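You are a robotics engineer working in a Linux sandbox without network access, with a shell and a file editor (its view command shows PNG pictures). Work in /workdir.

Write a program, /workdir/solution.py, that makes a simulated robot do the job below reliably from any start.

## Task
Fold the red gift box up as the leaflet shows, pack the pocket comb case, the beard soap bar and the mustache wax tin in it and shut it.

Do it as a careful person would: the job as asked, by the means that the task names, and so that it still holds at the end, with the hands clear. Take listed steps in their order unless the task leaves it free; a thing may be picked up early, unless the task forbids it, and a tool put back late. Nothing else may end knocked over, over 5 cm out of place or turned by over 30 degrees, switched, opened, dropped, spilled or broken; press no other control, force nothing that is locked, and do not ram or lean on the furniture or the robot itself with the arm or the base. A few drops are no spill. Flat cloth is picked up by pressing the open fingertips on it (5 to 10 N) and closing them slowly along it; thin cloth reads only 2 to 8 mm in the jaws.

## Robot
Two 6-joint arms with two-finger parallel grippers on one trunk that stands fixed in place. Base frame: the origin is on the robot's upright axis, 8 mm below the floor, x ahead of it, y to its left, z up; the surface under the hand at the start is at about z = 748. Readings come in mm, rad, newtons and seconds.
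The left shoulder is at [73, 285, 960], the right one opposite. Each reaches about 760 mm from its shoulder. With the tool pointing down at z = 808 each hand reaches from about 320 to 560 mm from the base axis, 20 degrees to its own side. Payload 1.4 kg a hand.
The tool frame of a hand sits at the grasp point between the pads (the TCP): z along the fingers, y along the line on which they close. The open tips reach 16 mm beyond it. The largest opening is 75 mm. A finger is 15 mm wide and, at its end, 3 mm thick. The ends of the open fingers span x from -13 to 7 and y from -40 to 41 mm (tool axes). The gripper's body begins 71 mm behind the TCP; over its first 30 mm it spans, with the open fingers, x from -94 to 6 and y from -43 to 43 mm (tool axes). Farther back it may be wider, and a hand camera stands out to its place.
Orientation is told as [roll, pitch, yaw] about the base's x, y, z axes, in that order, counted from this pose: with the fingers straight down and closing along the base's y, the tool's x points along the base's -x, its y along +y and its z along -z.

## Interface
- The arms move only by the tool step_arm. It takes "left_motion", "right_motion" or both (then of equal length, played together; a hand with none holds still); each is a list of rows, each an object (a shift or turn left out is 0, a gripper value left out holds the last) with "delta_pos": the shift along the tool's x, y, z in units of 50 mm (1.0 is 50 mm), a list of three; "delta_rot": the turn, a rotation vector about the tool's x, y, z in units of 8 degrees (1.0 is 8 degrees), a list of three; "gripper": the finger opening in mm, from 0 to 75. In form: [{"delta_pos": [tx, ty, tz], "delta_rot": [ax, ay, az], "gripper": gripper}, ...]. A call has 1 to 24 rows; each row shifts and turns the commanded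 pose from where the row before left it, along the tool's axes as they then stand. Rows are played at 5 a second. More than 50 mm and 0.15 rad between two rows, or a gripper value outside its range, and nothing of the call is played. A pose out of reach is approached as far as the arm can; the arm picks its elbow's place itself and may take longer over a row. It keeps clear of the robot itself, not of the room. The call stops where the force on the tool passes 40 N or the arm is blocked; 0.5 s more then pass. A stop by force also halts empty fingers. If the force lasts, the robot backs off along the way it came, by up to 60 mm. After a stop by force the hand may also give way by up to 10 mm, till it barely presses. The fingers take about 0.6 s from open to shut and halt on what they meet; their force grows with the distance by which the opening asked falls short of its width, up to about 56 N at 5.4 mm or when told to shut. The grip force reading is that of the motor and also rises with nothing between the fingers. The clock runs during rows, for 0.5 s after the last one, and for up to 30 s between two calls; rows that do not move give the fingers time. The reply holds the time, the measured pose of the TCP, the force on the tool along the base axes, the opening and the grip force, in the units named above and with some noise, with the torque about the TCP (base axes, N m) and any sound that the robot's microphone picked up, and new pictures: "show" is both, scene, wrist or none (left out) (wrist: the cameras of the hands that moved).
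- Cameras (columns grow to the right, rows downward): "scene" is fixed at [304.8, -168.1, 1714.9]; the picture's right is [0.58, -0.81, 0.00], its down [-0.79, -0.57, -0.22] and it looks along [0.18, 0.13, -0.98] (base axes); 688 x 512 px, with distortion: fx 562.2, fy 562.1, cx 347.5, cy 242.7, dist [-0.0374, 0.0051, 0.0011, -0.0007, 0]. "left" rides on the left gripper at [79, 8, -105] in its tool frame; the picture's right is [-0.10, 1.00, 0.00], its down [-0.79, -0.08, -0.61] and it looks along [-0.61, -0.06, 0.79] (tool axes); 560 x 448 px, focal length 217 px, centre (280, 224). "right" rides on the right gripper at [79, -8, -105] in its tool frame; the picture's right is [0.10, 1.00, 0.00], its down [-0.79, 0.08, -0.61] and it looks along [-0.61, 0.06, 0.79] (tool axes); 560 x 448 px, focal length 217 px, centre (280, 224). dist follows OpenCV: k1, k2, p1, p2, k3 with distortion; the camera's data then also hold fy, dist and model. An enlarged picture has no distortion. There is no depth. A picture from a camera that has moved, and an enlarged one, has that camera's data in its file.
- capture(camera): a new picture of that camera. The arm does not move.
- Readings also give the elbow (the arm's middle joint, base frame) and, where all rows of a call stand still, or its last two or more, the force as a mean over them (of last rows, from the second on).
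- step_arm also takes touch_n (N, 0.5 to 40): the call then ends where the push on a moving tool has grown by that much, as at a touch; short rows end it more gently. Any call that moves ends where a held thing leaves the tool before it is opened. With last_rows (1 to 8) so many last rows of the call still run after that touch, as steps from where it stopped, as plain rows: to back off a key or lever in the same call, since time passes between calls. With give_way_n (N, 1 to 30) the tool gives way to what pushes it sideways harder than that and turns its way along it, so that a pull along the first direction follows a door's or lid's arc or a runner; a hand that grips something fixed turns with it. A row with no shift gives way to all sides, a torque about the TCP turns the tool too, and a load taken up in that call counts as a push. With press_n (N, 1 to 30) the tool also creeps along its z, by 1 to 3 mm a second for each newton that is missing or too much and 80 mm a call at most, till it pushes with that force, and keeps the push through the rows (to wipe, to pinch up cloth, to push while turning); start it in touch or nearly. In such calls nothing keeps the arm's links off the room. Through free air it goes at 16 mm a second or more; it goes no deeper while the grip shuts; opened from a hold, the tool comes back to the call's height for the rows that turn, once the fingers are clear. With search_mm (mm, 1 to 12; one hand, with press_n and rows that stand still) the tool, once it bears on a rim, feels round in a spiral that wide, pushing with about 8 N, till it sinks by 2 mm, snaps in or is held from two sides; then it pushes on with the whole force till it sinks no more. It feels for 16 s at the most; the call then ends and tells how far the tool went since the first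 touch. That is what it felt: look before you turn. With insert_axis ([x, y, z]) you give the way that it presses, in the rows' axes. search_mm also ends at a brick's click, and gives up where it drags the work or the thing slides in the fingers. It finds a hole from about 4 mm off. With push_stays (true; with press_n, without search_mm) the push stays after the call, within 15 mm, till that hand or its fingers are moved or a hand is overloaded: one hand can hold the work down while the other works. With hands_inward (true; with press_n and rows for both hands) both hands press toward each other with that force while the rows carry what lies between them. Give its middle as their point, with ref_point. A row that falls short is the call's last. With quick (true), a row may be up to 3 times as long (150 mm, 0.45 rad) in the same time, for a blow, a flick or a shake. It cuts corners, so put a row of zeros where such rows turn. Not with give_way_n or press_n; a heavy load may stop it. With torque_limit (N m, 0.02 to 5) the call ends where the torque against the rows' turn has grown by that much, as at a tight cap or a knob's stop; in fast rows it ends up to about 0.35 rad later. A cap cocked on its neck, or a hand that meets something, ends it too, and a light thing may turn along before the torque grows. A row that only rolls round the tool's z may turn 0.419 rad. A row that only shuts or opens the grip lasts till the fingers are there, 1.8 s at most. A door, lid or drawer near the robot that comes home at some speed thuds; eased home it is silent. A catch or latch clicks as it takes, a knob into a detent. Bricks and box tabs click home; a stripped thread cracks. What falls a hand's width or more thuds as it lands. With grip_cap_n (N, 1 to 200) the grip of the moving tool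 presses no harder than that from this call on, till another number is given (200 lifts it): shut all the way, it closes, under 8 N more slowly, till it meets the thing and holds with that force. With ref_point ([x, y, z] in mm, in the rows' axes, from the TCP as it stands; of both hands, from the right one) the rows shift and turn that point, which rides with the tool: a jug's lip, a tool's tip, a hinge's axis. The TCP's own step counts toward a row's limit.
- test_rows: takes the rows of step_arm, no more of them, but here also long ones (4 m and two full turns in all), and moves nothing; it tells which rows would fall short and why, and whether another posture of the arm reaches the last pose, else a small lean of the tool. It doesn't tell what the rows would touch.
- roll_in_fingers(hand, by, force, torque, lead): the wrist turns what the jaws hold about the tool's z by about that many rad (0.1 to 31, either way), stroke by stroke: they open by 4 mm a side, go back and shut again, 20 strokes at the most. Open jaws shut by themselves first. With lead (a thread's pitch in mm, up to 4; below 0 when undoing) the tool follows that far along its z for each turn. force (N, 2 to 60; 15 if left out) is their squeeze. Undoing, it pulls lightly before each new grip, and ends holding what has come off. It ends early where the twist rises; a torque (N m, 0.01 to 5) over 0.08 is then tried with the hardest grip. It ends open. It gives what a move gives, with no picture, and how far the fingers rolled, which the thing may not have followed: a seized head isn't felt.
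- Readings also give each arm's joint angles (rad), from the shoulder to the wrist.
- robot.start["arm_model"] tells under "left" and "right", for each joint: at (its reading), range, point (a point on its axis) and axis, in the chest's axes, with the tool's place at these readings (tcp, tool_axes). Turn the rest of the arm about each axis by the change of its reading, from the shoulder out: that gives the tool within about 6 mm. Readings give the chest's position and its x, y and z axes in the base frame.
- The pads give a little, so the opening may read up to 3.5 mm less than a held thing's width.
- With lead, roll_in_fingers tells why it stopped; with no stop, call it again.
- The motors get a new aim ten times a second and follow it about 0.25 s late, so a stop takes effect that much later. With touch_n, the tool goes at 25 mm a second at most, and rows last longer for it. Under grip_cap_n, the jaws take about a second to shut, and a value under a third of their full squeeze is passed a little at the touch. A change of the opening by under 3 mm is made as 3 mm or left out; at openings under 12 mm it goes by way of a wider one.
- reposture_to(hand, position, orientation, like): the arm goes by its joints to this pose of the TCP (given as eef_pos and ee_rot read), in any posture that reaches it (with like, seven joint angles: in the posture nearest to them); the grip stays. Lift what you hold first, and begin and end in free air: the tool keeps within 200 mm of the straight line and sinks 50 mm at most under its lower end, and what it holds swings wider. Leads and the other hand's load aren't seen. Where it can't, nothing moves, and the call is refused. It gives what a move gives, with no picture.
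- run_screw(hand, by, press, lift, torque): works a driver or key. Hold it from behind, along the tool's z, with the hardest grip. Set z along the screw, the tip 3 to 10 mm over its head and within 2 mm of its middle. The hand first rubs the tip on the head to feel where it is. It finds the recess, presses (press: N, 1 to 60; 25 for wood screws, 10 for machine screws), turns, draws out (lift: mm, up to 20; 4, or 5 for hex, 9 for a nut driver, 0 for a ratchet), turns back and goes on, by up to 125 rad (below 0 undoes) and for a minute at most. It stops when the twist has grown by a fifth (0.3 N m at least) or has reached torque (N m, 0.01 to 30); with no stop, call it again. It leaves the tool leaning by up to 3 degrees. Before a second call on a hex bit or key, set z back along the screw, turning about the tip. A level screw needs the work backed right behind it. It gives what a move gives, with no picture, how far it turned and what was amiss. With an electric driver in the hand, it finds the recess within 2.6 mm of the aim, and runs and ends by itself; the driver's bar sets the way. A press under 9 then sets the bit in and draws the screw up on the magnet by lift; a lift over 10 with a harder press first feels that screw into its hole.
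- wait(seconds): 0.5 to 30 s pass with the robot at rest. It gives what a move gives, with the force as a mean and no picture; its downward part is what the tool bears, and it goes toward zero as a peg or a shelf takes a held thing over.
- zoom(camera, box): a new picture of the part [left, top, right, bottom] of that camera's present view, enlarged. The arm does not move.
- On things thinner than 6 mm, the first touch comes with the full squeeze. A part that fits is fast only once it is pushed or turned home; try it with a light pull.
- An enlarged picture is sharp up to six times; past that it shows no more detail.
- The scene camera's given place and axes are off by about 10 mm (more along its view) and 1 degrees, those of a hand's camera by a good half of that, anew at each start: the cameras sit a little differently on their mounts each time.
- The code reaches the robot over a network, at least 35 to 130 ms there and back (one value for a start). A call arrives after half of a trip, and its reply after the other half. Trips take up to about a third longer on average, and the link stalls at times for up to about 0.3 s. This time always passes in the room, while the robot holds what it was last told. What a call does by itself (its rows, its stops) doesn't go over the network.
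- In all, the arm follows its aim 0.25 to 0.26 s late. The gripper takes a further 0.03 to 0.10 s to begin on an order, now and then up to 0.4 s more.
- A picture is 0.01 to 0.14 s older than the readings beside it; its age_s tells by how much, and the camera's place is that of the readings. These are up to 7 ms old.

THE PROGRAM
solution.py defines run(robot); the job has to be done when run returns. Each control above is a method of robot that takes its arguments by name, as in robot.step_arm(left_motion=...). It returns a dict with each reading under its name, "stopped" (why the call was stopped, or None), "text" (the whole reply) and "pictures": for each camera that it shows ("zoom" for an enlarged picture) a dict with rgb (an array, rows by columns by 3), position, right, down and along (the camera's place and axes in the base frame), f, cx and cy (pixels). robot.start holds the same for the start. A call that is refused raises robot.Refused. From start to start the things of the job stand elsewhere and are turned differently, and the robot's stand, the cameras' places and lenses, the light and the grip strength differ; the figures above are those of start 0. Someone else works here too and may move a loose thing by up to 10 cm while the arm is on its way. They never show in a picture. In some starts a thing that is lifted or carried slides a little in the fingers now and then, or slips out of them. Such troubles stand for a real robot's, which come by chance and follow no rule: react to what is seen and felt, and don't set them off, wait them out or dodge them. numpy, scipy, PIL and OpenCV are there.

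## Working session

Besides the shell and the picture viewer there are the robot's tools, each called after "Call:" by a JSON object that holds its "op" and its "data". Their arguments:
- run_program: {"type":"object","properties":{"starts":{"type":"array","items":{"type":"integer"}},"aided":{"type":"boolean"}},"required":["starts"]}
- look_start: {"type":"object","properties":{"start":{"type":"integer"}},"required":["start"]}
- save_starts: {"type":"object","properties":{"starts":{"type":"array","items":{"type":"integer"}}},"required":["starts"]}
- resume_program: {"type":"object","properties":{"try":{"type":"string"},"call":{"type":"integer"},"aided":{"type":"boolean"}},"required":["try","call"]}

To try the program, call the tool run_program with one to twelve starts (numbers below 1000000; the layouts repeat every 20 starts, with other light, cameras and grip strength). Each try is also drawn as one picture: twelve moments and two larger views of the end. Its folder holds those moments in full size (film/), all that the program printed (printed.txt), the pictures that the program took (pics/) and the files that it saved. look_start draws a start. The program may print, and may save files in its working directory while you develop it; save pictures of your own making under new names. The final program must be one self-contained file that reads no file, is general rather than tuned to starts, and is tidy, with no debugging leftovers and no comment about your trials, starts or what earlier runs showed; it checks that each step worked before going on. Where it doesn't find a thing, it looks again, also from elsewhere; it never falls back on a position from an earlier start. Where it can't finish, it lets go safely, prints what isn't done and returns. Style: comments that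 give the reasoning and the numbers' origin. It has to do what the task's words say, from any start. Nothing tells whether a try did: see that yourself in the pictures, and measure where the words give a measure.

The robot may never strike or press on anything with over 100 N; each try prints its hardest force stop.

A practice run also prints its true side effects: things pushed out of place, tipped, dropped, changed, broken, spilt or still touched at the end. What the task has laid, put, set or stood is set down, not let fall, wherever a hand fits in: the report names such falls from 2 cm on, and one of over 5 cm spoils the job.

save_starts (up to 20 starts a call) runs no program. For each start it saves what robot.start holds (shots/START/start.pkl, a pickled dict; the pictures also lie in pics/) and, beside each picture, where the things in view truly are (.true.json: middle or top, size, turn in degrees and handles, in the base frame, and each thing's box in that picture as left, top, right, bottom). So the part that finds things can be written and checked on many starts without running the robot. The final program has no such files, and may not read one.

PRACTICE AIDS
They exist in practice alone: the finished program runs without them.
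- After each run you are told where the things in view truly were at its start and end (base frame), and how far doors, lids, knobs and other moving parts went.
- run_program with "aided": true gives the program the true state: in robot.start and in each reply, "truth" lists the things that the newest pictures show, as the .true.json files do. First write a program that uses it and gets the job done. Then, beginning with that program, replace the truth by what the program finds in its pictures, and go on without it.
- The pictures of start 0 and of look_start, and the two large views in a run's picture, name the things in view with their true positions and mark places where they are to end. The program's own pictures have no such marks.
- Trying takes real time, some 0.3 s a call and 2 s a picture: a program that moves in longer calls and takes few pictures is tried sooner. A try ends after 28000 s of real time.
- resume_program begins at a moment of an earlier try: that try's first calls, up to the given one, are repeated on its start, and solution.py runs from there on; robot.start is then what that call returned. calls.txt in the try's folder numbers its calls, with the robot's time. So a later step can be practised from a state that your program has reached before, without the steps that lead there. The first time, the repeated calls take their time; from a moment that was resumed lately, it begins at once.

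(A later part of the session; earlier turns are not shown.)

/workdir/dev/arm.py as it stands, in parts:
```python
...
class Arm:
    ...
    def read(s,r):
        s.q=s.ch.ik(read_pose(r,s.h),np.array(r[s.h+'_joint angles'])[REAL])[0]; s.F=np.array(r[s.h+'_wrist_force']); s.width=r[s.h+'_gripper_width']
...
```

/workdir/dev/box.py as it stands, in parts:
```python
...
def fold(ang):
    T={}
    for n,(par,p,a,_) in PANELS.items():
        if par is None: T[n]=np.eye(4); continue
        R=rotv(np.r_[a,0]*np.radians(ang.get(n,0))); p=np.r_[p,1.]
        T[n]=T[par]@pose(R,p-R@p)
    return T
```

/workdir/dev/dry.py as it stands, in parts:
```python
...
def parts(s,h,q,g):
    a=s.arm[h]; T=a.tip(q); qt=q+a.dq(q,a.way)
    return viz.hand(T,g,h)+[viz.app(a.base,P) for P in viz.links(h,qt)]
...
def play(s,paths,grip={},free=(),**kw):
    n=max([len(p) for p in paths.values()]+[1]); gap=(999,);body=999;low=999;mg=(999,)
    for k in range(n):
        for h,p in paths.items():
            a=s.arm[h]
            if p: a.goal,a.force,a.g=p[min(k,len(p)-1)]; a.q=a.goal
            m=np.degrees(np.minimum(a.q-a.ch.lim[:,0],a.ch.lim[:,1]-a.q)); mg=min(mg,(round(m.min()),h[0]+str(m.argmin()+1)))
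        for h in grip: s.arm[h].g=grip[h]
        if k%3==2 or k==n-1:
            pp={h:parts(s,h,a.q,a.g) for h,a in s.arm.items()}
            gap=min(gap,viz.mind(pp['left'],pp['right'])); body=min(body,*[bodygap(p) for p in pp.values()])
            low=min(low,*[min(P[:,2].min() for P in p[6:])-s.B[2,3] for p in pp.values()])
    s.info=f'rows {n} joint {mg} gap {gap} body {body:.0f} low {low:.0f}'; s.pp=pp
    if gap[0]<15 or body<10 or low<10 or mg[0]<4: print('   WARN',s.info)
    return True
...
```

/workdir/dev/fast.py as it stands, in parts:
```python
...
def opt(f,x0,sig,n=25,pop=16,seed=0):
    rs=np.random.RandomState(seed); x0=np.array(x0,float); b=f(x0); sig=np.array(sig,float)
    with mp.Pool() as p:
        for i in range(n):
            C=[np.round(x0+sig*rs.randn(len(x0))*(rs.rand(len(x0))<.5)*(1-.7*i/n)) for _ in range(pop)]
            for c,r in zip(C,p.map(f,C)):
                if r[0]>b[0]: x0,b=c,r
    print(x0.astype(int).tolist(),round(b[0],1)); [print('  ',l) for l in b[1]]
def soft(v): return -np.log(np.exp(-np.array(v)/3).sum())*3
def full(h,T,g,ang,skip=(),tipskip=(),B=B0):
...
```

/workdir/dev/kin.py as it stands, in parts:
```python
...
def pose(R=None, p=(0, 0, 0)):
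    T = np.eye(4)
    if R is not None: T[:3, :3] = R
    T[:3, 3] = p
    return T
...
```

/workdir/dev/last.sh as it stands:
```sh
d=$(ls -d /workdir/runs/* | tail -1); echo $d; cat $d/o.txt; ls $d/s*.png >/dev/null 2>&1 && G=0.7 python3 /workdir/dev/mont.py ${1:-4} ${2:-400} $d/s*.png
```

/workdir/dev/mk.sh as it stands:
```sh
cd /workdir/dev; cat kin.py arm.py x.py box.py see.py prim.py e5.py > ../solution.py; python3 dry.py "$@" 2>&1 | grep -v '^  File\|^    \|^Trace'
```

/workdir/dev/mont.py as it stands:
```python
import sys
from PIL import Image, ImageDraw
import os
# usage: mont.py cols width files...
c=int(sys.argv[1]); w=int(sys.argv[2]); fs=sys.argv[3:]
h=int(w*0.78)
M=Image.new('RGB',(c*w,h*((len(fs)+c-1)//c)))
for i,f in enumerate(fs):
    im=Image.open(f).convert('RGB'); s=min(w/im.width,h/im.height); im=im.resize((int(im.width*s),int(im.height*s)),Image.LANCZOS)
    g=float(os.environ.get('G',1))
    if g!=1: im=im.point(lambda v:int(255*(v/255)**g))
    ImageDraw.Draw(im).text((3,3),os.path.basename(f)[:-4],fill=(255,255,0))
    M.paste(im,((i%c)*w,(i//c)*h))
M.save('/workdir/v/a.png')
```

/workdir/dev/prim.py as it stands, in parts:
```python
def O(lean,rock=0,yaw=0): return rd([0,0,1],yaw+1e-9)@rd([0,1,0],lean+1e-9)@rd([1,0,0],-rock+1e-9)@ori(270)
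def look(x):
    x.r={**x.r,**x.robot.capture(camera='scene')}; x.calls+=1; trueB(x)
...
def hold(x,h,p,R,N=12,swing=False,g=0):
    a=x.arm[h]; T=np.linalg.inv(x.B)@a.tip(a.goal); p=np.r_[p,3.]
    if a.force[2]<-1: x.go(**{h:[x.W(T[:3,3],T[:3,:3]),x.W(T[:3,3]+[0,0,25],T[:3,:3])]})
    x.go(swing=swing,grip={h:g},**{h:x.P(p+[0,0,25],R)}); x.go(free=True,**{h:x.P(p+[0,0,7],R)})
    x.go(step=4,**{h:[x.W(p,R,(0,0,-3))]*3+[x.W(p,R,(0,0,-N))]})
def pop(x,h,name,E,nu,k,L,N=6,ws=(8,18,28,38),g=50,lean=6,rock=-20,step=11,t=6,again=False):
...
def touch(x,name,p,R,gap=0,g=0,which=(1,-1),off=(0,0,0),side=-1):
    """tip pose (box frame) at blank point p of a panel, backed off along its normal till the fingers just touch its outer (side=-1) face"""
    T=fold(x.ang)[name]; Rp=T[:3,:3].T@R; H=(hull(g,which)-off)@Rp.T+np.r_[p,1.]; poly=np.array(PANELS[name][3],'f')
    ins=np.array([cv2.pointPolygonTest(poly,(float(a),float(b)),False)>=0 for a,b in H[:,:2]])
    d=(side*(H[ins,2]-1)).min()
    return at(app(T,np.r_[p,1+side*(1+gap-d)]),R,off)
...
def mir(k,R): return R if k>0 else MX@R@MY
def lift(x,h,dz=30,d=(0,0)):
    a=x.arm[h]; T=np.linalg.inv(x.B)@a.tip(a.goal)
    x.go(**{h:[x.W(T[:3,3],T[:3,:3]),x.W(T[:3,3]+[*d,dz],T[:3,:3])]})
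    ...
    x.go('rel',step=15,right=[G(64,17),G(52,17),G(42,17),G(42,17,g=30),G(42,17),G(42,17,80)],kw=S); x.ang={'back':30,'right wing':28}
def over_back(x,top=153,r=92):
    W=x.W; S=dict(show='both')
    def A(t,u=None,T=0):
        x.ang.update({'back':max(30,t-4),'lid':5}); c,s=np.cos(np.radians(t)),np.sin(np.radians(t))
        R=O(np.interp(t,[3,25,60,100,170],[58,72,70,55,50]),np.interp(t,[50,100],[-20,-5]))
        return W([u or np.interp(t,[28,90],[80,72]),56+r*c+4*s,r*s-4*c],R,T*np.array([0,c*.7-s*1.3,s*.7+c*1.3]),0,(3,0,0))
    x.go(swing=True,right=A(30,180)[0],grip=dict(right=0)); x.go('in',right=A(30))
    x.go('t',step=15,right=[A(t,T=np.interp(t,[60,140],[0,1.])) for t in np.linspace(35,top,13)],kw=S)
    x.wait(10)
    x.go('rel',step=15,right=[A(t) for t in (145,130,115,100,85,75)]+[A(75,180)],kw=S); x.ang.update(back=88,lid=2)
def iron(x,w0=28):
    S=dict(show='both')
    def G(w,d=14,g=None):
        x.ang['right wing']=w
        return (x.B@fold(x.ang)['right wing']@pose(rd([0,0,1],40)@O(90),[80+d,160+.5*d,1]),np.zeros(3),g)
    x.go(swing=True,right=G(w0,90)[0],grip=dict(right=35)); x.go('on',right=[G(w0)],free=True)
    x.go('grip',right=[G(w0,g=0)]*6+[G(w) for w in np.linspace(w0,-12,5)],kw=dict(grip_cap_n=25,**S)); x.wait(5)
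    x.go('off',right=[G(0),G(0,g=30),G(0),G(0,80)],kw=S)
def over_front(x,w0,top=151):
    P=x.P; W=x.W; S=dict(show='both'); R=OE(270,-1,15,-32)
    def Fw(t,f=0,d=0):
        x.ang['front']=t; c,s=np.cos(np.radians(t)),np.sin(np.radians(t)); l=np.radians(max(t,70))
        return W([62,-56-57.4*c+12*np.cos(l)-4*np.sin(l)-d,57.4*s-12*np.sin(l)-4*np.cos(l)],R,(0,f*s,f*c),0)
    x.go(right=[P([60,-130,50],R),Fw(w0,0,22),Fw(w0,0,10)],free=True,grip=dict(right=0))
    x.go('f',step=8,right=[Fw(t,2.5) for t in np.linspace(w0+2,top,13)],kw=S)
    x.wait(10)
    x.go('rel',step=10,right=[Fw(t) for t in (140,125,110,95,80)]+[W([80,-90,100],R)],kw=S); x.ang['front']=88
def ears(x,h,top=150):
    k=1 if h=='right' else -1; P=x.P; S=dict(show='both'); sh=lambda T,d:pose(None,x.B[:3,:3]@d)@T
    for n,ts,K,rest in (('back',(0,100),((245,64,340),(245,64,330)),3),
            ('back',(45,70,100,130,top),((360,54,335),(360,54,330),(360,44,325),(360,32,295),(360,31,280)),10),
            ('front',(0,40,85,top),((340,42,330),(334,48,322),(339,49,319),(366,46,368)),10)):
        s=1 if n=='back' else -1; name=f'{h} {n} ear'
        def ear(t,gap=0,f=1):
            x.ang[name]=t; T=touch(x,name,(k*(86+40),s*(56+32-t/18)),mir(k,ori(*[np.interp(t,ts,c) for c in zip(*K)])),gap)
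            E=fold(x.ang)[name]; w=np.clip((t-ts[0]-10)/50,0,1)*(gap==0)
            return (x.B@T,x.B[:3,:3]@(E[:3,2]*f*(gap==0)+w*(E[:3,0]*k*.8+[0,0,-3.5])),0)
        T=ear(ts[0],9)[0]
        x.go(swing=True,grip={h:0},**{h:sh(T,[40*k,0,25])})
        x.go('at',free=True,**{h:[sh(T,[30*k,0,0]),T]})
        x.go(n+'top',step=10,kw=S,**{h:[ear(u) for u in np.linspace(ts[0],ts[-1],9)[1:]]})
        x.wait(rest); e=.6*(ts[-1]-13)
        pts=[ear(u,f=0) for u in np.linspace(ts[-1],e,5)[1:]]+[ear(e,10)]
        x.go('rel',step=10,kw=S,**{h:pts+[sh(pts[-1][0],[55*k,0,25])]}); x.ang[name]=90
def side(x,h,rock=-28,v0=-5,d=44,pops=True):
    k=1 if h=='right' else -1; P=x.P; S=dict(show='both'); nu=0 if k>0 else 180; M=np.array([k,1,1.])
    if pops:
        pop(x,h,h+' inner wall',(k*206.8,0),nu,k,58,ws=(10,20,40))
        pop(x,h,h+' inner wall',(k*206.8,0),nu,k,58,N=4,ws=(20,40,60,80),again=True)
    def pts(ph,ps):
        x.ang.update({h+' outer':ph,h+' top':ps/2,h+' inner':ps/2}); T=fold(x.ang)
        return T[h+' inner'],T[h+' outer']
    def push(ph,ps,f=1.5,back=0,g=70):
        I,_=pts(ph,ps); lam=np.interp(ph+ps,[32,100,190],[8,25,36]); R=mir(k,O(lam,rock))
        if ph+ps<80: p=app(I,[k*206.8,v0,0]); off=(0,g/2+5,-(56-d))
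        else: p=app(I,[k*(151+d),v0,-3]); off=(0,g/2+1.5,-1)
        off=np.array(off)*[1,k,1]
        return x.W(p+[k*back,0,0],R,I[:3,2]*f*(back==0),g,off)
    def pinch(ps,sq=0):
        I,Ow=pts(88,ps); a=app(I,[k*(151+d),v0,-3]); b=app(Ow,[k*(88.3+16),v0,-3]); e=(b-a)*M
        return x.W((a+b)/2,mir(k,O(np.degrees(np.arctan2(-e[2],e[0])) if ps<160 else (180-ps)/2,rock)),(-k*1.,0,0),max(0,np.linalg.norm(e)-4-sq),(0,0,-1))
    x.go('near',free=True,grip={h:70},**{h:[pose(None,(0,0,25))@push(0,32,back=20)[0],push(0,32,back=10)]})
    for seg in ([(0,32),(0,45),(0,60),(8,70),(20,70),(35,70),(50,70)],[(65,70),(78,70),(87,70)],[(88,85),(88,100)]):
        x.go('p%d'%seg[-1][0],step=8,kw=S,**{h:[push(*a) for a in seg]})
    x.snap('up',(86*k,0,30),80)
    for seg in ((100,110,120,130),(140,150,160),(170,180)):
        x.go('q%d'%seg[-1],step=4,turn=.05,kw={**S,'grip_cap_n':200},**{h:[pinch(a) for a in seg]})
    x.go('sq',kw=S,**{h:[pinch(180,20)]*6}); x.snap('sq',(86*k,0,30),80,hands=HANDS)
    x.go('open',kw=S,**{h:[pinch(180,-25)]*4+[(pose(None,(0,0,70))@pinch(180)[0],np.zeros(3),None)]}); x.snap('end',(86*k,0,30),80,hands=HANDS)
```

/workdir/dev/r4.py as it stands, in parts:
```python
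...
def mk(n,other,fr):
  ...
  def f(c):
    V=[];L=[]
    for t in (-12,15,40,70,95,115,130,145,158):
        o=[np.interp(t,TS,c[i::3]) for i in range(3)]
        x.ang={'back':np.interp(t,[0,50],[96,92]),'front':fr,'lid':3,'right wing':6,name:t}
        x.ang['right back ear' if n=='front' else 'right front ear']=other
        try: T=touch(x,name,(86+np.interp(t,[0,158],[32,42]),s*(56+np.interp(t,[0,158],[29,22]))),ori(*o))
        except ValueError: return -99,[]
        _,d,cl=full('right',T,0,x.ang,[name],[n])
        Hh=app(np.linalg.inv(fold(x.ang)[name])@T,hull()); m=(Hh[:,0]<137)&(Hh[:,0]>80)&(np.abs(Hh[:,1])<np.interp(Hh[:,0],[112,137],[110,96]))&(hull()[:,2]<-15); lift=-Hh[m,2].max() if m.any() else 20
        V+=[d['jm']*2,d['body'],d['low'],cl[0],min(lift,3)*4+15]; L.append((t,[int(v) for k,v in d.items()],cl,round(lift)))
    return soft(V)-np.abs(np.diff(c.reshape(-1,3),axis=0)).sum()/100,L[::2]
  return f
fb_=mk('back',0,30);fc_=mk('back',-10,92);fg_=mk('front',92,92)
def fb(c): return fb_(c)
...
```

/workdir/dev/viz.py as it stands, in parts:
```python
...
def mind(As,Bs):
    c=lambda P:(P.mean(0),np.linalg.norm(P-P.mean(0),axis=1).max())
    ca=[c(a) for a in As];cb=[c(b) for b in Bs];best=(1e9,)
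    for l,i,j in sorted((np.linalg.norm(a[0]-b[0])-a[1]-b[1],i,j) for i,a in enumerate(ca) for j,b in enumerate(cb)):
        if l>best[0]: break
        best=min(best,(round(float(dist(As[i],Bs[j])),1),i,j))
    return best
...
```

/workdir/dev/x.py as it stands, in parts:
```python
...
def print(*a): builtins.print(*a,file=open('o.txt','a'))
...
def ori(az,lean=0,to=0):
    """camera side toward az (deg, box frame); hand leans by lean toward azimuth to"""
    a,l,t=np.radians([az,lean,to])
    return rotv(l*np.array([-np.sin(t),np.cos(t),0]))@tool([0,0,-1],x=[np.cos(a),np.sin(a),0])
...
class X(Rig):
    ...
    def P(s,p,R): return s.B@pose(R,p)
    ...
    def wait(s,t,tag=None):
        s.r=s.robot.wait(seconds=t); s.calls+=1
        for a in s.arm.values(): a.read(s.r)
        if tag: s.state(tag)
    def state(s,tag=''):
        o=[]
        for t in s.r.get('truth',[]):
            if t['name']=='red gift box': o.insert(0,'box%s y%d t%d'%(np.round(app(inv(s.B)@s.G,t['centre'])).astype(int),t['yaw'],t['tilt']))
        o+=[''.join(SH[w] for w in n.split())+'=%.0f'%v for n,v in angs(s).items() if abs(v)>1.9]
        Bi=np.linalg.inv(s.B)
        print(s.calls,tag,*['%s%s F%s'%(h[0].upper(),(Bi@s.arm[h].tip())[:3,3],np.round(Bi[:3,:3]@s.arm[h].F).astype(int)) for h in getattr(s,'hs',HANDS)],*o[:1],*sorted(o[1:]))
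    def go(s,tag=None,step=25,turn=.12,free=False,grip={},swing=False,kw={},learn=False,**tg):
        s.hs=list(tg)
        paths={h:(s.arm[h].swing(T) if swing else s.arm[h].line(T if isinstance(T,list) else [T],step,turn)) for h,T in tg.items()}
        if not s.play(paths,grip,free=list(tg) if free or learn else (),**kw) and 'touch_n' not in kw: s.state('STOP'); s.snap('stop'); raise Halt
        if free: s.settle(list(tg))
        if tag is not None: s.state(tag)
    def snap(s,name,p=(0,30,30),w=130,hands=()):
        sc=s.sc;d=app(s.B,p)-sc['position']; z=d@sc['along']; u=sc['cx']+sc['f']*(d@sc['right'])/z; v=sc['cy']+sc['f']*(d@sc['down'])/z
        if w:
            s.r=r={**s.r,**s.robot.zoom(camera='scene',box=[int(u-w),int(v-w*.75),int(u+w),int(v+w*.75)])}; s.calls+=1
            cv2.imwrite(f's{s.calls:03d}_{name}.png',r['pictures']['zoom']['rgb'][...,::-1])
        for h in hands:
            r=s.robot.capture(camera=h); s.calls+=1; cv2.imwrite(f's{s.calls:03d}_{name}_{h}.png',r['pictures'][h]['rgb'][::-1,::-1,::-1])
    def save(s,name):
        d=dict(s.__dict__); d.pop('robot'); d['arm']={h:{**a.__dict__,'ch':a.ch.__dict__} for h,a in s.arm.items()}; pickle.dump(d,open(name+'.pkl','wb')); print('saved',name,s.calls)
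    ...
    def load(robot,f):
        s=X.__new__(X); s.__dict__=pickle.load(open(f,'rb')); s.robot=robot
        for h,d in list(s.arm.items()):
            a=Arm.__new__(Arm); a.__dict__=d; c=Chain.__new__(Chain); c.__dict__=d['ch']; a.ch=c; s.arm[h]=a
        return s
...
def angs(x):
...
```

```bash
cd /workdir/dev && python3 - <<'E'
s=open('prim.py').read()
i=s.index('def over_back'); j=s.index('def iron')
s=s[:i]+'''def over_back(x,top=156,N=7):
    W=x.W; S=dict(show='both')
    def A(t,u=None,f=0,r=None):
        x.ang.update({'back':min(150,max(30,t)),'lid':0}); c,s=np.cos(np.radians(t)),np.sin(np.radians(t))
        R=O(np.interp(t,[25,60,100,150],[72,70,55,40]),np.interp(t,[50,100,130],[-20,-5,0]) if r is None else np.interp(t,[80,130],[14,0])); r=r or np.interp(t,[85,125],[92,48])
        return W([u or np.interp(t,[28,90],[80,68]),56+r*c+4*s,r*s-4*c],R,f*np.array([0,-s,c]),0,(3,0,0))
    x.go(swing=True,right=A(30,180)[0],grip=dict(right=0)); x.go('in',right=A(30))
    x.go('t',step=12,right=[A(t,f=np.interp(t,[60,100,138,top],[0,1.5,2,N])) for t in np.linspace(35,top,15)],kw=S)
    x.wait(10)
    x.go('rel',step=15,right=[A(t,r=48) for t in (145,130,115,100,85)]+[A(85,180,r=48)],kw=S); x.ang.update(back=92,lid=1)
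'''+s[j:]
s=s.replace("def over_front(x,w0,top=151):","def over_front(x,w0,top=156,N=7):").replace("[Fw(t,2.5) for t in np.linspace(w0+2,top,13)]","[Fw(t,np.interp(t,[138,top],[2.5,N])) for t in np.linspace(w0+2,top,13)]")
i=s.index('def ears'); j=s.index('def side')
s=s[:i]+'''EARK={'back':((272,62,362),(255,62,348),(245,64,334),(225,65,317)),'front':((359,46,328),(355,48,341),(355,48,350),(369,46,370))}
def ear(x,h,n,top=156,rest=6,t0=-12):
    k=1 if h=='right' else -1; P=x.P; S=dict(show='both'); sh=lambda T,d:pose(None,x.B[:3,:3]@d)@T
    s=1 if n=='back' else -1; name=f'{h} {n} ear'; x.ang[n]=92
    def E(t,gap=0,f=1,tt=None):
        tt=t if tt is None else tt
        x.ang[name]=t; T=touch(x,name,(k*(86+np.interp(tt,[0,158],[30,42])),s*(56+np.interp(tt,[0,158],[29,22]))),mir(k,ori(*[np.interp(t,[-12,40,95,158],c) for c in zip(*EARK[n])])),gap)
        return (x.B@T,x.B[:3,:3]@fold(x.ang)[name][:3,2]*f*(gap==0),0)
    T=E(t0,9)[0]
    x.go(swing=True,grip={h:0},**{h:sh(T,[45*k,0,20])})
    x.go('at',free=True,**{h:[sh(T,[30*k,0,0]),T]})
    x.go(n+'mid',step=10,kw=S,**{h:[E(u) for u in np.linspace(t0,90,7)[1:]]})
    x.go(n+'top',step=10,kw=S,**{h:[E(u) for u in np.linspace(90,top,5)[1:]]})
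    x.wait(rest,'held'); e=.65*top-5
    pts=[E(u,np.interp(u,[e,top],[2,0]),0,top) for u in np.linspace(top,e,5)[1:]]+[E(e,12,0,top)]
    x.go('rel',step=10,kw=S,**{h:pts+[sh(pts[-1][0],[60*k,0,20])]}); x.ang[name]=92
'''+s[j:]
open('prim.py','w').write(s)
E
cat > e5.py <<'E'
def run(robot):
    x=X.load(robot,'/workdir/runs/044_start2/a.pkl'); P=x.P
    x.go(right=P([150,-40,110],ori(340,30,0)))
    lift(x,'left',25,(-40,-20)); hold(x,'left',(-178,0),ori(180,40,180),16,g=70); look(x); x.state()
    over_back(x); look(x); iron(x); x.go(swing=True,right=P([150,-90,80],ori(0,20,0))); look(x); x.state(); x.save('a')
    over_front(x,angs(x).get('front wall',24)); x.go(right=P([200,-60,90],ori(340,40,0))); look(x); x.state(); x.save('b')
    ear(x,'right','back'); x.go(right=P([200,-40,70],ori(320,45,350))); look(x); ear(x,'right','front'); x.snap('e'); x.state(); x.save('c')
E
sh mk.sh
```

```text
 rows 9 joint (36, 'l6') gap (274.6, 7, 2) body 144 low 25 l0:left inner=1
in rows 5 joint (22, 'r5') gap (254.0, 2, 0) body 148 low 25 l0:left inner=1 r0:lid=1 r0:right wing=0
t rows 25 joint (29, 'r5') gap (224.6, 2, 0) body 130 low 25 l0:left inner=1 r0:back=0 r4:lid=4 r4:right back ear=3 r4:right wing=6
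rel rows 16 joint (13, 'r4') gap (231.1, 2, 0) body 136 low 25 l0:left inner=1
on rows 4 joint (37, 'r3') gap (235.0, 2, 0) body 148 low 25 l0:left inner=1
grip rows 15 joint (32, 'r6') gap (243.0, 2, 0) body 148 low 25 l0:left inner=1 r5:right wing=0
off rows 7 joint (35, 'r6') gap (245.5, 2, 4) body 148 low 25 l0:left inner=1
 rows 5 joint (40, 'r3') gap (254.2, 6, 6) body 93 low 25 l0:left inner=1
f rows 26 joint (20, 'r3') gap (180.5, 6, 2) body 43 low 25 l0:left inner=1 r4:front=1
rel rows 18 joint (29, 'r3') gap (181.3, 6, 2) body 82 low 25 l0:left inner=1
 rows 5 joint (30, 'r3') gap (291.2, 6, 2) body 108 low 25 l0:left inner=1
at rows 3 joint (26, 'r5') gap (278.8, 2, 0) body 148 low 25 l0:left inner=1
backmid rows 13 joint (27, 'r5') gap (260.2, 2, 0) body 84 low 21 l0:left inner=1 r0:right back ear=2
backtop rows 8 joint (5, 'r4') gap (216.5, 0, 0) body 71 low 14 l0:left inner=1 r0:right back ear=2
rel rows 17 joint (6, 'r4') gap (227.9, 0, 0) body 72 low 16 l0:left inner=1
at rows 3 joint (6, 'r3') gap (248.8, 6, 6) body 58 low 25 l0:left inner=1
frontmid rows 10 joint (11, 'r3') gap (237.6, 6, 2) body 97 low 25 l0:left inner=1 r0:right front ear=2
fronttop rows 8 joint (36, 'r3') gap (195.5, 8, 6) body 148 low 25 l0:left inner=1 r0:right front ear=2
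rel rows 17 joint (36, 'r3') gap (212.3, 8, 6) body 148 low 23 l0:left inner=1
 rows 17 joint (36, 'r3') gap (212.3, 8, 6) body 148 low 23 l0:left inner=1
```

Call:
{"op": "resume_program", "data": {"try": "044_start2", "call": 131, "aided": true}}

```text
start 2: the program ran to its end; ended at 335 s after 58 calls; force stops 0; side effects: gift box left inner is still touched; picture: runs/049_start2/film.png
truly, at the start (base frame, mm): red gift box middle [294.0, -11.0, 740.0], turned -96.0 degrees; pocket comb case middle [451.0, -274.0, 747.0], turned 103.0 degrees; red gift box inside top [298.0, -12.0, 741.0], turned -96.0 degrees; beard soap bar middle [376.0, -442.0, 749.0], turned -41.0 degrees; mustache wax tin middle [416.0, 338.0, 748.0], turned 178.0 degrees; red gift box front wall middle [210.0, -2.0, 740.0], turned to 0.0 degrees (shut 90.0, open 0.0); red gift box left outer wall middle [306.0, 106.0, 740.0], turned to -0.0 degrees (shut 90.0, open 0.0); red gift box left front ear middle [223.0, 107.0, 740.0], turned to -0.0 degrees (shut 90.0, open 0.0); red gift box left wall top middle [310.0, 137.0, 740.0], turned to 0.0 degrees (shut 90.0, open 0.0); red gift box right wall top middle [279.0, -159.0, 740.0], turned to 0.0 degrees (shut 90.0, open 0.0); red gift box right inner wall middle [276.0, -190.0, 740.0], turned to 0.0 degrees (shut 90.0, open 0.0); red gift box back wall middle [379.0, -20.0, 740.0], turned to -0.0 degrees (shut 90.0, open 0.0); red gift box right outer wall middle [282.0, -128.0, 740.0], turned to -0.0 degrees (shut 90.0, open 0.0); red gift box left back ear middle [389.0, 90.0, 740.0], turned to 0.0 degrees (shut 90.0, open 0.0); red gift box left inner wall middle [313.0, 167.0, 740.0], turned to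 0.0 degrees (shut 90.0, open 0.0); red gift box right back ear middle [366.0, -130.0, 740.0], turned to 0.0 degrees (shut 90.0, open 0.0)
truly, at the end (base frame, mm): red gift box middle [397.0, -2.0, 740.0], turned -87.0 degrees; pocket comb case middle [451.0, -274.0, 747.0], turned 103.0 degrees; red gift box inside top [401.0, -2.0, 741.0], turned -87.0 degrees; beard soap bar middle [376.0, -442.0, 749.0], turned -41.0 degrees; mustache wax tin middle [416.0, 338.0, 748.0], turned 178.0 degrees; red gift box left inner wall middle [387.0, 177.0, 740.0], turned to 0.3 degrees (shut 90.0, open 0.0); red gift box left wall top middle [388.0, 146.0, 740.0], turned to -0.3 degrees (shut 90.0, open 0.0); red gift box right inner wall middle [407.0, -182.0, 742.0], turned to 1.3 degrees (shut 90.0, open 0.0); red gift box right wall top middle [405.0, -151.0, 740.0], turned to 1.3 degrees (shut 90.0, open 0.0); red gift box right front ear middle [349.0, -116.0, 768.0], turned to 1.8 degrees (shut 90.0, open 0.0); red gift box left outer wall middle [390.0, 115.0, 740.0], turned to 0.0 degrees (shut 90.0, open 0.0); red gift box right outer wall middle [403.0, -120.0, 740.0], turned to -0.2 degrees (shut 90.0, open 0.0); red gift box left front ear middle [329.0, 104.0, 768.0], turned to -14.8 degrees (shut 90.0, open 0.0); red gift box right back ear middle [437.0, -87.0, 771.0], turned to 87.4 degrees (shut 90.0, open 0.0); red gift box left back ear middle [460.0, 110.0, 766.0], turned to -24.5 degrees (shut 90.0, open 0.0); red gift box right lid wing middle [473.0, -100.0, 854.0], turned to -2.3 degrees (shut 90.0, open 0.0)
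truly, parts that move: red gift box front wall turns from 90 (shut) to 0 (open) degrees: 0 at the start, 0 to 154 on the way, 121.2 at the end; red gift box left outer wall turns from 90 (shut) to 0 (open) degrees: -0 at the start, -0.7 to 1.2 on the way, 0 at the end; red gift box left front ear turns from 90 (shut) to 0 (open) degrees: -0 at the start, -31.7 to 0.9 on the way, -14.8 at the end; red gift box left wall top turns from 90 (shut) to 0 (open) degrees: 0 at the start, -0.3 to 0.2 on the way, -0.3 at the end; red gift box right wall top turns from 90 (shut) to 0 (open) degrees: 0 at the start, 0 to 1.7 on the way, 1.3 at the end; red gift box right inner wall turns from 90 (shut) to 0 (open) degrees: 0 at the start, 0 to 1.3 on the way, 1.3 at the end; red gift box back wall turns from 90 (shut) to 0 (open) degrees: -0 at the start, -0 to 158.8 on the way, 82.6 at the end; red gift box right outer wall turns from 90 (shut) to 0 (open) degrees: -0 at the start, -2.4 to 0.3 on the way, -0.2 at the end
```

```bash
cd /workdir && sh dev/last.sh 3 500
```

```text
/workdir/runs/049_start2
141  L[-181.1   -3.8    4.1] F[-2 -1 20] box[0 0 1] y-89 t0 bw=29 fw=32
143 in R[ 84.6 142.1  44.1] F[ 0  0 -1] box[0 0 3] y-89 t1 Rlg=31 bw=29 fw=32
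145 t R[68.3 15.1 29. ] F[ 2  4 10] box[0 0 1] y-89 t0 Lbe=-12 Rbe=-11 Rlg=30 bw=149 fw=32
147 rel R[175.7  66.7  49. ] F[-1 -2  1] box[0 0 2] y-90 t0 Lbe=-25 Rbe=-19 Rlg=30 bw=96 fw=32
153 on R[ 90.3  43.4 111.3] F[ 0 -1 -1] box[0 0 2] y-90 t0 Lbe=-25 Rbe=-19 Rlg=30 bw=96 fw=32
154 grip R[ 92.6  54.3 113.1] F[-2 -3  0] box[0 0 1] y-89 t0 Lbe=-25 Rbe=-19 Rlg=-12 bw=92 fw=32
156 off R[159.1  49.6 142.5] F[-1 -1 -1] box[0 0 2] y-89 t0 Lbe=-25 Rbe=-19 Rlg=-2 bw=91 fw=32
158  R[151.2 -87.9  79.6] F[0 2 0] box[0 0 2] y-89 t0 Lbe=-25 Rlg=-2 bw=91 fw=32
saved a 158
164 f R[ 60.5 -20.2  25.7] F[ 2 -6 12] box[0 2 1] y-89 t0 Lbe=-25 Lfe=-11 Rbe=-19 Rfe=-11 Rlg=-2 bw=91 fw=148
166 rel R[ 82.1 -87.1 102.2] F[-1  1 -1] box[0 2 1] y-89 t0 Lbe=-25 Lfe=-15 Rfe=-15 Rlg=-2 bw=91 fw=92
168  R[199.  -64.1  89.1] F[ 0 -2  0] box[0 0 1] y-89 t0 Lbe=-25 Lfe=-15 Rfe=-15 Rlg=-2 bw=91 fw=92
saved b 168
174 at R[110.4  82.7  31.4] F[0 0 0] box[0 0 1] y-89 t0 Lbe=-25 Lfe=-15 Rbe=-18 Rlg=-2 bw=91 fw=92
175 backmid R[92.8 18.6 24.3] F[1 0 0] box[0 0 2] y-89 t0 Lbe=-25 Lfe=-15 Rbe=87 Rfe=-15 Rlg=-2 bw=92 fw=92
176 backtop R[50.5 36.6 23.6] F[ 1 -1  0] box[0 0 1] y-89 t0 Lbe=-25 Lfe=-15 Rbe=149 Rfe=-15 Rlg=-2 bw=80 fw=92
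177 held R[50.5 36.4 23.5] F[-1  0  1] box[0 0 1] y-89 t0 Lbe=-25 Lfe=-15 Rbe=149 Rfe=-15 Rlg=-2 bw=80 fw=92
178 rel R[155.   12.5  41.3] F[-1  0 -2] box[0 0 1] y-89 t0 Lbe=-25 Lfe=-15 Rbe=87 Rfe=-15 Rlg=-2 bw=80 fw=92
184 at R[112.1 -75.4  31.1] F[0 1 0] box[0 0 1] y-89 t0 Lbe=-25 Lfe=-15 Rbe=87 Rfe=-15 bw=80 fw=92
185 frontmid R[ 96.1 -47.1  15.2] F[ 3 -4  0] box[0 2 2] y-88 t1 Lbe=-24 Lfe=-15 Rbe=87 Rfe=11 Row=-2 bw=83 fw=109
186 fronttop R[ 54.  -42.8  18.5] F[ 0 -2  1] box[0 7 2] y-87 t0 Lbe=-24 Lfe=-15 Rbe=87 Rfe=3 bw=83 fw=121
187 held R[ 54.  -42.9  18.7] F[ 1 -3  0] box[0 7 2] y-87 t0 Lbe=-24 Lfe=-15 Rbe=87 Rfe=3 bw=83 fw=121
188 rel R[155.8 -14.4  41.3] F[-1  0 -1] box[0 9 1] y-87 t0 Lbe=-24 Lfe=-15 Rbe=87 Rlg=-2 bw=83 fw=92
189  R[155.8 -14.4  41.3] F[-1  0 -1] box[0 9 1] y-87 t0 Lbe=-24 Lfe=-15 Rbe=87 Rlg=-2 bw=83 fw=92
saved c 189
```

```bash
cd /workdir/dev && sed -i 's/np.interp(t,\[0,158\],\[32,42\])/np.interp(t,[0,158],[41,43])/; s/np.interp(t,\[0,158\],\[29,22\])/10/; s/TS=\[-12/TS=[-22/; s/for t in (-12,/for t in (-22,/; /^opt/d' r4.py && sed -i "s/fc_=mk('back',-10,92)/fc_=mk('back',-12,92)/" r4.py && cat >> r4.py <<'E'
opt(fc,[275,56,370,255,57,348,245,58,334,225,59,317],[12,3,10]*4,30)
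opt(fg,[359,40,328,355,40,341,355,42,350,369,42,370],[12,3,10]*4,30)
E
python3 r4.py
```

```text
[261, 55, 347, 258, 56, 345, 244, 58, 333, 220, 58, 315] 2.2
   (-22, [36, 169, 24], (30.0, '3:right wing'), 1)
   (40, [36, 116, 18], (29.7, '8:right wing'), 13)
   (95, [38, 75, 15], (19.8, '8:right wing'), 13)
   (130, [28, 73, 12], (11.3, '8:right wing'), 12)
   (158, [23, 78, 9], (5.8, '8:right wing'), 6)
[349, 45, 330, 349, 45, 335, 352, 45, 334, 376, 42, 362] 2.7
   (-22, [13, 57, 24], (35.8, '1:front'), 1)
   (40, [25, 105, 21], (24.7, '1:front'), 1)
   (95, [31, 113, 21], (12.4, '4:right back ear'), 1)
   (130, [41, 138, 25], (9.4, '5:right back ear'), 0)
   (158, [47, 128, 28], (6.1, '2:front'), 1)
```

```bash
cd /workdir/dev && python3 - <<'E'
s=open('prim.py').read()
s=s.replace("EARK={'back':((272,62,362),(255,62,348),(245,64,334),(225,65,317)),'front':((359,46,328),(355,48,341),(355,48,350),(369,46,370))}","EARK={'back':((265,55,355),(258,56,346),(244,58,333),(220,58,315)),'front':((349,44,330),(349,45,335),(352,45,336),(374,43,364))}")
s=s.replace("np.interp(tt,[0,158],[30,42])","np.interp(tt,[0,158],[39,44])").replace("np.interp(tt,[0,158],[29,22])","np.interp(tt,[0,158],[12,9])").replace("[-12,40,95,158]","[-22,40,95,158]").replace("top=156,rest=6,t0=-12","top=158,rest=6,t0=-22")
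open('prim.py','w').write(s)
E
cat > e5.py <<'E'
def run(robot):
    x=X.load(robot,'/workdir/runs/049_start2/b.pkl'); P=x.P
    ear(x,'right','back'); x.go(right=P([200,-40,70],ori(320,45,350))); look(x); x.save('a'); ear(x,'right','front'); x.go(right=P([230,-60,70],ori(340,30,350))); look(x); x.state(); x.save('b')
E
sh mk.sh | grep WARN
```

```text
   WARN rows 8 joint (17, 'r4') gap (204.6, 6, 11) body 77 low 8
```

Call:
{"op": "resume_program", "data": {"try": "049_start2", "call": 168, "aided": true}}

```text
start 2: the program ran to its end; ended at 335 s after 21 calls; force stops 0; side effects: gift box left inner is still touched; picture: runs/050_start2/film.png
truly, at the start (base frame, mm): red gift box middle [294.0, -11.0, 740.0], turned -96.0 degrees; pocket comb case middle [451.0, -274.0, 747.0], turned 103.0 degrees; red gift box inside top [298.0, -12.0, 741.0], turned -96.0 degrees; beard soap bar middle [376.0, -442.0, 749.0], turned -41.0 degrees; mustache wax tin middle [416.0, 338.0, 748.0], turned 178.0 degrees; red gift box front wall middle [210.0, -2.0, 740.0], turned to 0.0 degrees (shut 90.0, open 0.0); red gift box left outer wall middle [306.0, 106.0, 740.0], turned to -0.0 degrees (shut 90.0, open 0.0); red gift box left front ear middle [223.0, 107.0, 740.0], turned to -0.0 degrees (shut 90.0, open 0.0); red gift box left wall top middle [310.0, 137.0, 740.0], turned to 0.0 degrees (shut 90.0, open 0.0); red gift box right wall top middle [279.0, -159.0, 740.0], turned to 0.0 degrees (shut 90.0, open 0.0); red gift box right inner wall middle [276.0, -190.0, 740.0], turned to 0.0 degrees (shut 90.0, open 0.0); red gift box back wall middle [379.0, -20.0, 740.0], turned to -0.0 degrees (shut 90.0, open 0.0); red gift box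 right outer wall middle [282.0, -128.0, 740.0], turned to -0.0 degrees (shut 90.0, open 0.0); red gift box left back ear middle [389.0, 90.0, 740.0], turned to 0.0 degrees (shut 90.0, open 0.0); red gift box left inner wall middle [313.0, 167.0, 740.0], turned to 0.0 degrees (shut 90.0, open 0.0); red gift box right back ear middle [366.0, -130.0, 740.0], turned to 0.0 degrees (shut 90.0, open 0.0)
truly, at the end (base frame, mm): red gift box middle [388.0, -2.0, 740.0], turned -89.0 degrees; pocket comb case middle [451.0, -274.0, 747.0], turned 103.0 degrees; red gift box inside top [392.0, -2.0, 741.0], turned -89.0 degrees; beard soap bar middle [376.0, -442.0, 749.0], turned -41.0 degrees; red gift box left inner wall middle [385.0, 178.0, 740.0], turned to 0.3 degrees (shut 90.0, open 0.0); red gift box left wall top middle [386.0, 147.0, 740.0], turned to -0.2 degrees (shut 90.0, open 0.0); red gift box left outer wall middle [386.0, 116.0, 740.0], turned to -0.0 degrees (shut 90.0, open 0.0); red gift box left front ear middle [319.0, 107.0, 766.0], turned to -14.8 degrees (shut 90.0, open 0.0); red gift box left back ear middle [454.0, 108.0, 767.0], turned to -24.7 degrees (shut 90.0, open 0.0); red gift box right inner wall middle [391.0, -181.0, 741.0], turned to 0.2 degrees (shut 90.0, open 0.0); red gift box right wall top middle [391.0, -151.0, 740.0], turned to 0.6 degrees (shut 90.0, open 0.0); red gift box left lid wing middle [447.0, 101.0, 855.0], turned to 0.1 degrees (shut 90.0, open 0.0); red gift box right outer wall middle [390.0, -119.0, 740.0], turned to -0.0 degrees (shut 90.0, open 0.0); red gift box right front ear middle [353.0, -89.0, 772.0], turned to 87.6 degrees (shut 90.0, open 0.0); red gift box right lid wing middle [451.0, -102.0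, 855.0], turned to -2.3 degrees (shut 90.0, open 0.0); red gift box right back ear middle [422.0, -85.0, 769.0], turned to 94.7 degrees (shut 90.0, open 0.0)
truly, parts that move: red gift box front wall turns from 90 (shut) to 0 (open) degrees: 0 at the start, 0 to 154 on the way, 79.8 at the end; red gift box left outer wall turns from 90 (shut) to 0 (open) degrees: -0 at the start, -0.7 to 1.2 on the way, -0 at the end; red gift box left front ear turns from 90 (shut) to 0 (open) degrees: -0 at the start, -31.7 to 0.9 on the way, -14.8 at the end; red gift box left wall top turns from 90 (shut) to 0 (open) degrees: 0 at the start, -0.2 to 0.2 on the way, -0.2 at the end; red gift box right wall top turns from 90 (shut) to 0 (open) degrees: 0 at the start, 0 to 0.6 on the way, 0.6 at the end; red gift box right inner wall turns from 90 (shut) to 0 (open) degrees: 0 at the start, 0 to 0.2 on the way, 0.2 at the end; red gift box back wall turns from 90 (shut) to 0 (open) degrees: -0 at the start, -0 to 158.8 on the way, 86.9 at the end; red gift box right outer wall turns from 90 (shut) to 0 (open) degrees: -0 at the start, -0.6 to 0.3 on the way, -0 at the end
```

```bash
cd /workdir && sh dev/last.sh 3 500
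```

```text
/workdir/runs/050_start2
171 at R[115.3  91.9  13.3] F[1 0 0] box[0 0 1] y-89 t0 Lbe=-25 Lfe=-15 Rbe=-19 Rlg=-2 bw=91 fw=92
172 backmid R[90.8 14.9 10.1] F[1 0 1] box[0 0 1] y-89 t0 Lbe=-25 Lfe=-15 Rbe=90 Rfe=-15 Rlg=-2 bw=91 fw=92
173 backtop R[47.  40.2 11.1] F[ 1 -1  1] box[0 0 1] y-89 t0 Lbe=-25 Lfe=-15 Rbe=161 Rfe=-15 Rlg=-2 bw=87 fw=92
174 held R[46.9 40.3 11.3] F[0 0 1] box[0 0 1] y-89 t0 Lbe=-25 Lfe=-15 Rbe=161 Rfe=-15 Rlg=-2 bw=87 fw=92
175 rel R[154.1  12.1  30. ] F[-2  1 -1] box[0 0 1] y-89 t0 Lbe=-25 Lfe=-15 Rbe=95 Rfe=-15 Rlg=-2 bw=87 fw=92
saved a 177
183 at R[116.  -84.   16.2] F[-1 -1  1] box[0 0 1] y-89 t0 Lbe=-25 Lfe=-15 Rbe=95 Rfe=-15 bw=87 fw=92
184 frontmid R[ 92.7 -13.8  10.5] F[ 1 -1  0] box[0 0 2] y-89 t0 Lbe=-25 Lfe=-15 Rbe=95 Rfe=87 Rlg=-2 bw=87 fw=92
185 fronttop R[ 51.9 -30.3   8. ] F[ 0 -1  1] box[0 0 1] y-89 t0 Lbe=-25 Lfe=-15 Rbe=95 Rfe=149 bw=87 fw=80
186 held R[ 51.9 -30.3   8. ] F[ 0 -1  1] box[0 0 1] y-89 t0 Lbe=-25 Lfe=-15 Rbe=95 Rfe=149 bw=87 fw=80
187 rel R[161.1 -12.1  26.8] F[0 0 0] box[0 0 1] y-89 t0 Lbe=-25 Lfe=-15 Rbe=95 Rfe=88 Rlg=-2 bw=87 fw=80
189  R[230.6 -60.5  70.5] F[ 0 -1  0] box[0 0 1] y-89 t0 Lbe=-25 Lfe=-15 Rbe=95 Rfe=88 Rlg=-2 bw=87 fw=80
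saved b 189
```

```bash
cd /workdir/dev && python3 - <<'E'
s=open('prim.py').read()
j=s.index('def side')
s=s[:j]+'''def fear(x,h,top=156,rest=6,t0=-20):
    k=1 if h=='right' else -1; S=dict(show='both'); sh=lambda T,d:pose(None,x.B[:3,:3]@d)@T
    name=f'{h} front ear'; x.ang['front']=92
    def E(t,gap=0,f=1):
        x.ang[name]=t; R=mir(k,ori(np.interp(t,[40,110],[349,360]),44,np.interp(t,[-22,60,125],[332,340,364])))
        T=touch(x,name,(k*(86+np.interp(t,[0,158],[40,43])),-56-12),R,gap,which=(-k,))
        g=50 if t<100 else min(50,T[1,3]+57+np.interp(t,[100,130],[5,0]))
        return (x.B@T@pose(None,(0,k*g/2,0)),x.B[:3,:3]@fold(x.ang)[name][:3,2]*f*(gap==0)*np.interp(t,[100,140],[1,.3]),g)
    T=E(t0,9)[0]
    x.go(swing=True,grip={h:50},**{h:sh(T,[45*k,0,20])})
    x.go('at',free=True,**{h:[sh(T,[30*k,0,0]),T]})
    x.go('mid',step=10,kw=S,**{h:[E(u) for u in np.linspace(t0,100,7)[1:]]})
    x.go('top',step=4,kw=S,**{h:[E(u) for u in np.linspace(100,top,7)[1:]]})
    x.wait(rest,'held'); e=.65*top-5
    pts=[E(u,np.interp(u,[e,top],[2,0]),0) for u in np.linspace(top,e,5)[1:]]+[E(e,12)]
    x.go('rel',step=6,kw=S,**{h:pts+[sh(pts[-1][0],[60*k,0,20])]}); x.ang[name]=92
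'''+s[j:]
open('prim.py','w').write(s)
E
cat > e5.py <<'E'
def run(robot):
    x=X.load(robot,'/workdir/runs/050_start2/a.pkl'); P=x.P
    fear(x,'right'); x.go(right=P([230,-60,70],ori(340,30,350))); look(x); x.state(); x.save('a')
    lift(x,'left',80); x.go(left=P([-25,0,75],ori(180,40,180)),grip=dict(left=50)); hold(x,'left',(-25,0),ori(180,40,180),12,g=50); look(x)
    pop(x,'right','right inner wall',(206.8,0),0,1,58,ws=(10,20,40))
    pop(x,'right','right inner wall',(206.8,0),0,1,58,N=4,ws=(20,40,60,80),again=True); x.save('b')
    side(x,'right',pops=False); x.save('c')
E
sh mk.sh | grep -A1 WARN
```

```text
(no output)
```

Call:
{"op": "resume_program", "data": {"try": "050_start2", "call": 177, "aided": true}}

```text
start 2: the program crashed; ended at 315 s after 3 calls; force stops 1, the hardest at 83 N; side effects: gift box left inner is still touched; picture: runs/051_start2/film.png
truly, at the start (base frame, mm): red gift box middle [294.0, -11.0, 740.0], turned -96.0 degrees; pocket comb case middle [451.0, -274.0, 747.0], turned 103.0 degrees; red gift box inside top [298.0, -12.0, 741.0], turned -96.0 degrees; beard soap bar middle [376.0, -442.0, 749.0], turned -41.0 degrees; mustache wax tin middle [416.0, 338.0, 748.0], turned 178.0 degrees; red gift box front wall middle [210.0, -2.0, 740.0], turned to 0.0 degrees (shut 90.0, open 0.0); red gift box left outer wall middle [306.0, 106.0, 740.0], turned to -0.0 degrees (shut 90.0, open 0.0); red gift box left front ear middle [223.0, 107.0, 740.0], turned to -0.0 degrees (shut 90.0, open 0.0); red gift box left wall top middle [310.0, 137.0, 740.0], turned to 0.0 degrees (shut 90.0, open 0.0); red gift box right wall top middle [279.0, -159.0, 740.0], turned to 0.0 degrees (shut 90.0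, open 0.0); red gift box right inner wall middle [276.0, -190.0, 740.0], turned to 0.0 degrees (shut 90.0, open 0.0); red gift box back wall middle [379.0, -20.0, 740.0], turned to -0.0 degrees (shut 90.0, open 0.0); red gift box right outer wall middle [282.0, -128.0, 740.0], turned to -0.0 degrees (shut 90.0, open 0.0); red gift box left back ear middle [389.0, 90.0, 740.0], turned to 0.0 degrees (shut 90.0, open 0.0); red gift box left inner wall middle [313.0, 167.0, 740.0], turned to 0.0 degrees (shut 90.0, open 0.0); red gift box right back ear middle [366.0, -130.0, 740.0], turned to 0.0 degrees (shut 90.0, open 0.0)
truly, at the end (base frame, mm): red gift box middle [388.0, -3.0, 740.0], turned -89.0 degrees; pocket comb case middle [451.0, -274.0, 747.0], turned 103.0 degrees; red gift box inside top [392.0, -3.0, 741.0], turned -89.0 degrees; beard soap bar middle [376.0, -442.0, 749.0], turned -41.0 degrees; red gift box left inner wall middle [385.0, 177.0, 740.0], turned to 0.2 degrees (shut 90.0, open 0.0); red gift box left wall top middle [386.0, 146.0, 740.0], turned to -0.2 degrees (shut 90.0, open 0.0); red gift box right front ear middle [329.0, -113.0, 768.0], turned to -14.8 degrees (shut 90.0, open 0.0); red gift box left outer wall middle [386.0, 115.0, 740.0], turned to 0.0 degrees (shut 90.0, open 0.0); red gift box left front ear middle [325.0, 106.0, 768.0], turned to -14.8 degrees (shut 90.0, open 0.0); red gift box left back ear middle [454.0, 107.0, 767.0], turned to -24.7 degrees (shut 90.0, open 0.0); red gift box right wall top middle [391.0, -152.0, 740.0], turned to -0.0 degrees (shut 90.0, open 0.0); red gift box right inner wall middle [391.0, -182.0, 740.0], turned to 0.0 degrees (shut 90.0, open 0.0); red gift box right outer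 wall middle [390.0, -120.0, 740.0], turned to 0.0 degrees (shut 90.0, open 0.0); red gift box left lid wing middle [447.0, 100.0, 855.0], turned to 0.1 degrees (shut 90.0, open 0.0); red gift box right back ear middle [423.0, -86.0, 769.0], turned to 94.7 degrees (shut 90.0, open 0.0); red gift box front wall middle [333.0, -4.0, 769.0], turned to 91.6 degrees (shut 90.0, open 0.0)
truly, parts that move: red gift box front wall turns from 90 (shut) to 0 (open) degrees: 0 at the start, 0 to 91.6 on the way, 91.6 at the end; red gift box left outer wall turns from 90 (shut) to 0 (open) degrees: -0 at the start, -0 to -0 on the way, 0 at the end; red gift box left front ear turns from 90 (shut) to 0 (open) degrees: -0 at the start, -14.8 to -0 on the way, -14.8 at the end; red gift box left wall top turns from 90 (shut) to 0 (open) degrees: 0 at the start, -0.2 to 0 on the way, -0.2 at the end; red gift box right wall top turns from 90 (shut) to 0 (open) degrees: 0 at the start, 0 to 0 on the way, -0 at the end; red gift box right inner wall turns from 90 (shut) to 0 (open) degrees: 0 at the start, 0 to 0 on the way, 0 at the end; red gift box back wall turns from 90 (shut) to 0 (open) degrees: -0 at the start, -0 to 91.3 on the way, 86.9 at the end; red gift box right outer wall turns from 90 (shut) to 0 (open) degrees: -0 at the start, -0 to -0 on the way, 0 at the end
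Traceback (most recent call last):
  File "solution.py", line 542, in run
    fear(x,'right'); x.go(right=P([230,-60,70],ori(340,30,350))); look(x); x.state(); x.save('a')
    ~~~~^^^^^^^^^^^
  File "solution.py", line 509, in fear
    x.go('at',free=True,**{h:[sh(T,[30*k,0,0]),T]})
    ~~~~^^^^^^^^^^^^^^^^^^^^^^^^^^^^^^^^^^^^^^^^^^^
  File "solution.py", line 189, in go
    if not s.play(paths,grip,free=list(tg) if free or learn else (),**kw) and 'touch_n' not in kw: s.state('STOP'); s.snap('stop'); raise Halt
                                                                                                                                    ^^^^^^^^^^
<run_path>.Halt
```

```bash
cd /workdir && sh dev/last.sh 4 400
```

```text
/workdir/runs/051_start2
  !! 179 ['stopped in row 3 (right hand): the force on the tool passed its limit at 83 N (the readings are from after the stop); the commanded pose is now the measured one']
179 STOP R[ 144.6 -107.9   11.5] F[0 1 2] box[1 0 1] y-89 t0 Lbe=-25 Lfe=-15 Rbe=95 Rfe=-15 bw=87 fw=92
```

```bash
cd /workdir/dev && python3 - <<'E'
s=open('prim.py').read()
s=s.replace("R=mir(k,ori(np.interp(t,[40,110],[349,360]),44,np.interp(t,[-22,60,125],[332,340,364])))","az=np.interp(t,[-20,100],[332,360]); R=mir(k,ori(az,43,az+np.interp(t,[100,125],[0,3])))")
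open('prim.py','w').write(s)
s=open('dry.py').read()
s=s.replace("            low=min(low,","            fl=min(min(P[:,2].min() for P in p)-s.B[2,3] for h,p in pp.items() if h in paths and s.arm[h].force[2]>-1) if any(s.arm[h].force[2]>-1 for h in paths) else 99; flo=min(flo,fl)\n            low=min(low,").replace("low=999;mg","low=999;flo=999;mg").replace("low {low:.0f}'","low {low:.0f} tip {flo:.0f}'").replace("or mg[0]<4:","or mg[0]<4 or flo<4:")
open('dry.py','w').write(s)
E
sh mk.sh | grep -A1 WARN
```

```text
   WARN rows 10 joint (36, 'l6') gap (331.8, 6, 2) body 107 low 25 tip -2
near rows 5 joint (31, 'r3') gap (197.7, 6, 2) body 64 low 25 tip 6 l7:front=0 l3:back=0 l12:lid=0 l12:tuck=0 l7:left front ear=5 l3:left back ear=5 l3:left wing=0
```

```bash
cd /workdir/dev && cat > r5.py <<'E'
from fast import *
A={'back':94,'front':92,'lid':2,'left back ear':90,'left front ear':90,'left outer':90,'left top':90,'left inner':90}
OT=[parts('right',pose(O(l,-28),p),g)[0] for l,p,g in ((25,(75,-5,64),70),(36,(70,-5,37),70),(20,(70,-5,30),40),(0,(83,-5,22),7),(0,(83,-5,90),30))]
def f(c):
    T=pose(ori(*c[2:5]),(c[0],c[1],2)); P,d,cl=full('left',T,0,A)
    gap=min(mind(P,Q)[0] for Q in OT)
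    return soft([d['jm']*2,d['body'],d['low'],cl[0]*1.3,gap])+c[0]*.03,[({k:int(v) for k,v in d.items()},cl,gap)]
print(f(np.array([-25,0,180,40,180])))
opt(f,[-20,-5,195,38,200],[8,8,15,4,12],20)
opt(f,[-20,-5,270,40,200],[8,8,15,4,12],20)
E
python3 r5.py
```

```text
(np.float64(-29.090000066695673), [({'jm': 54, 'body': 170, 'low': 24}, (-21.8, '12:tuck'), 43.4)])
[-26, -7, 175, 29, 203] 1.9
   ({'jm': 55, 'body': 135, 'low': 44}, (2.4, '8:front'), 8.7)
[-12, 4, 266, 39, 250] 3.5
   ({'jm': 50, 'body': 50, 'low': 26}, (3.3, '2:lid'), 9.8)
```

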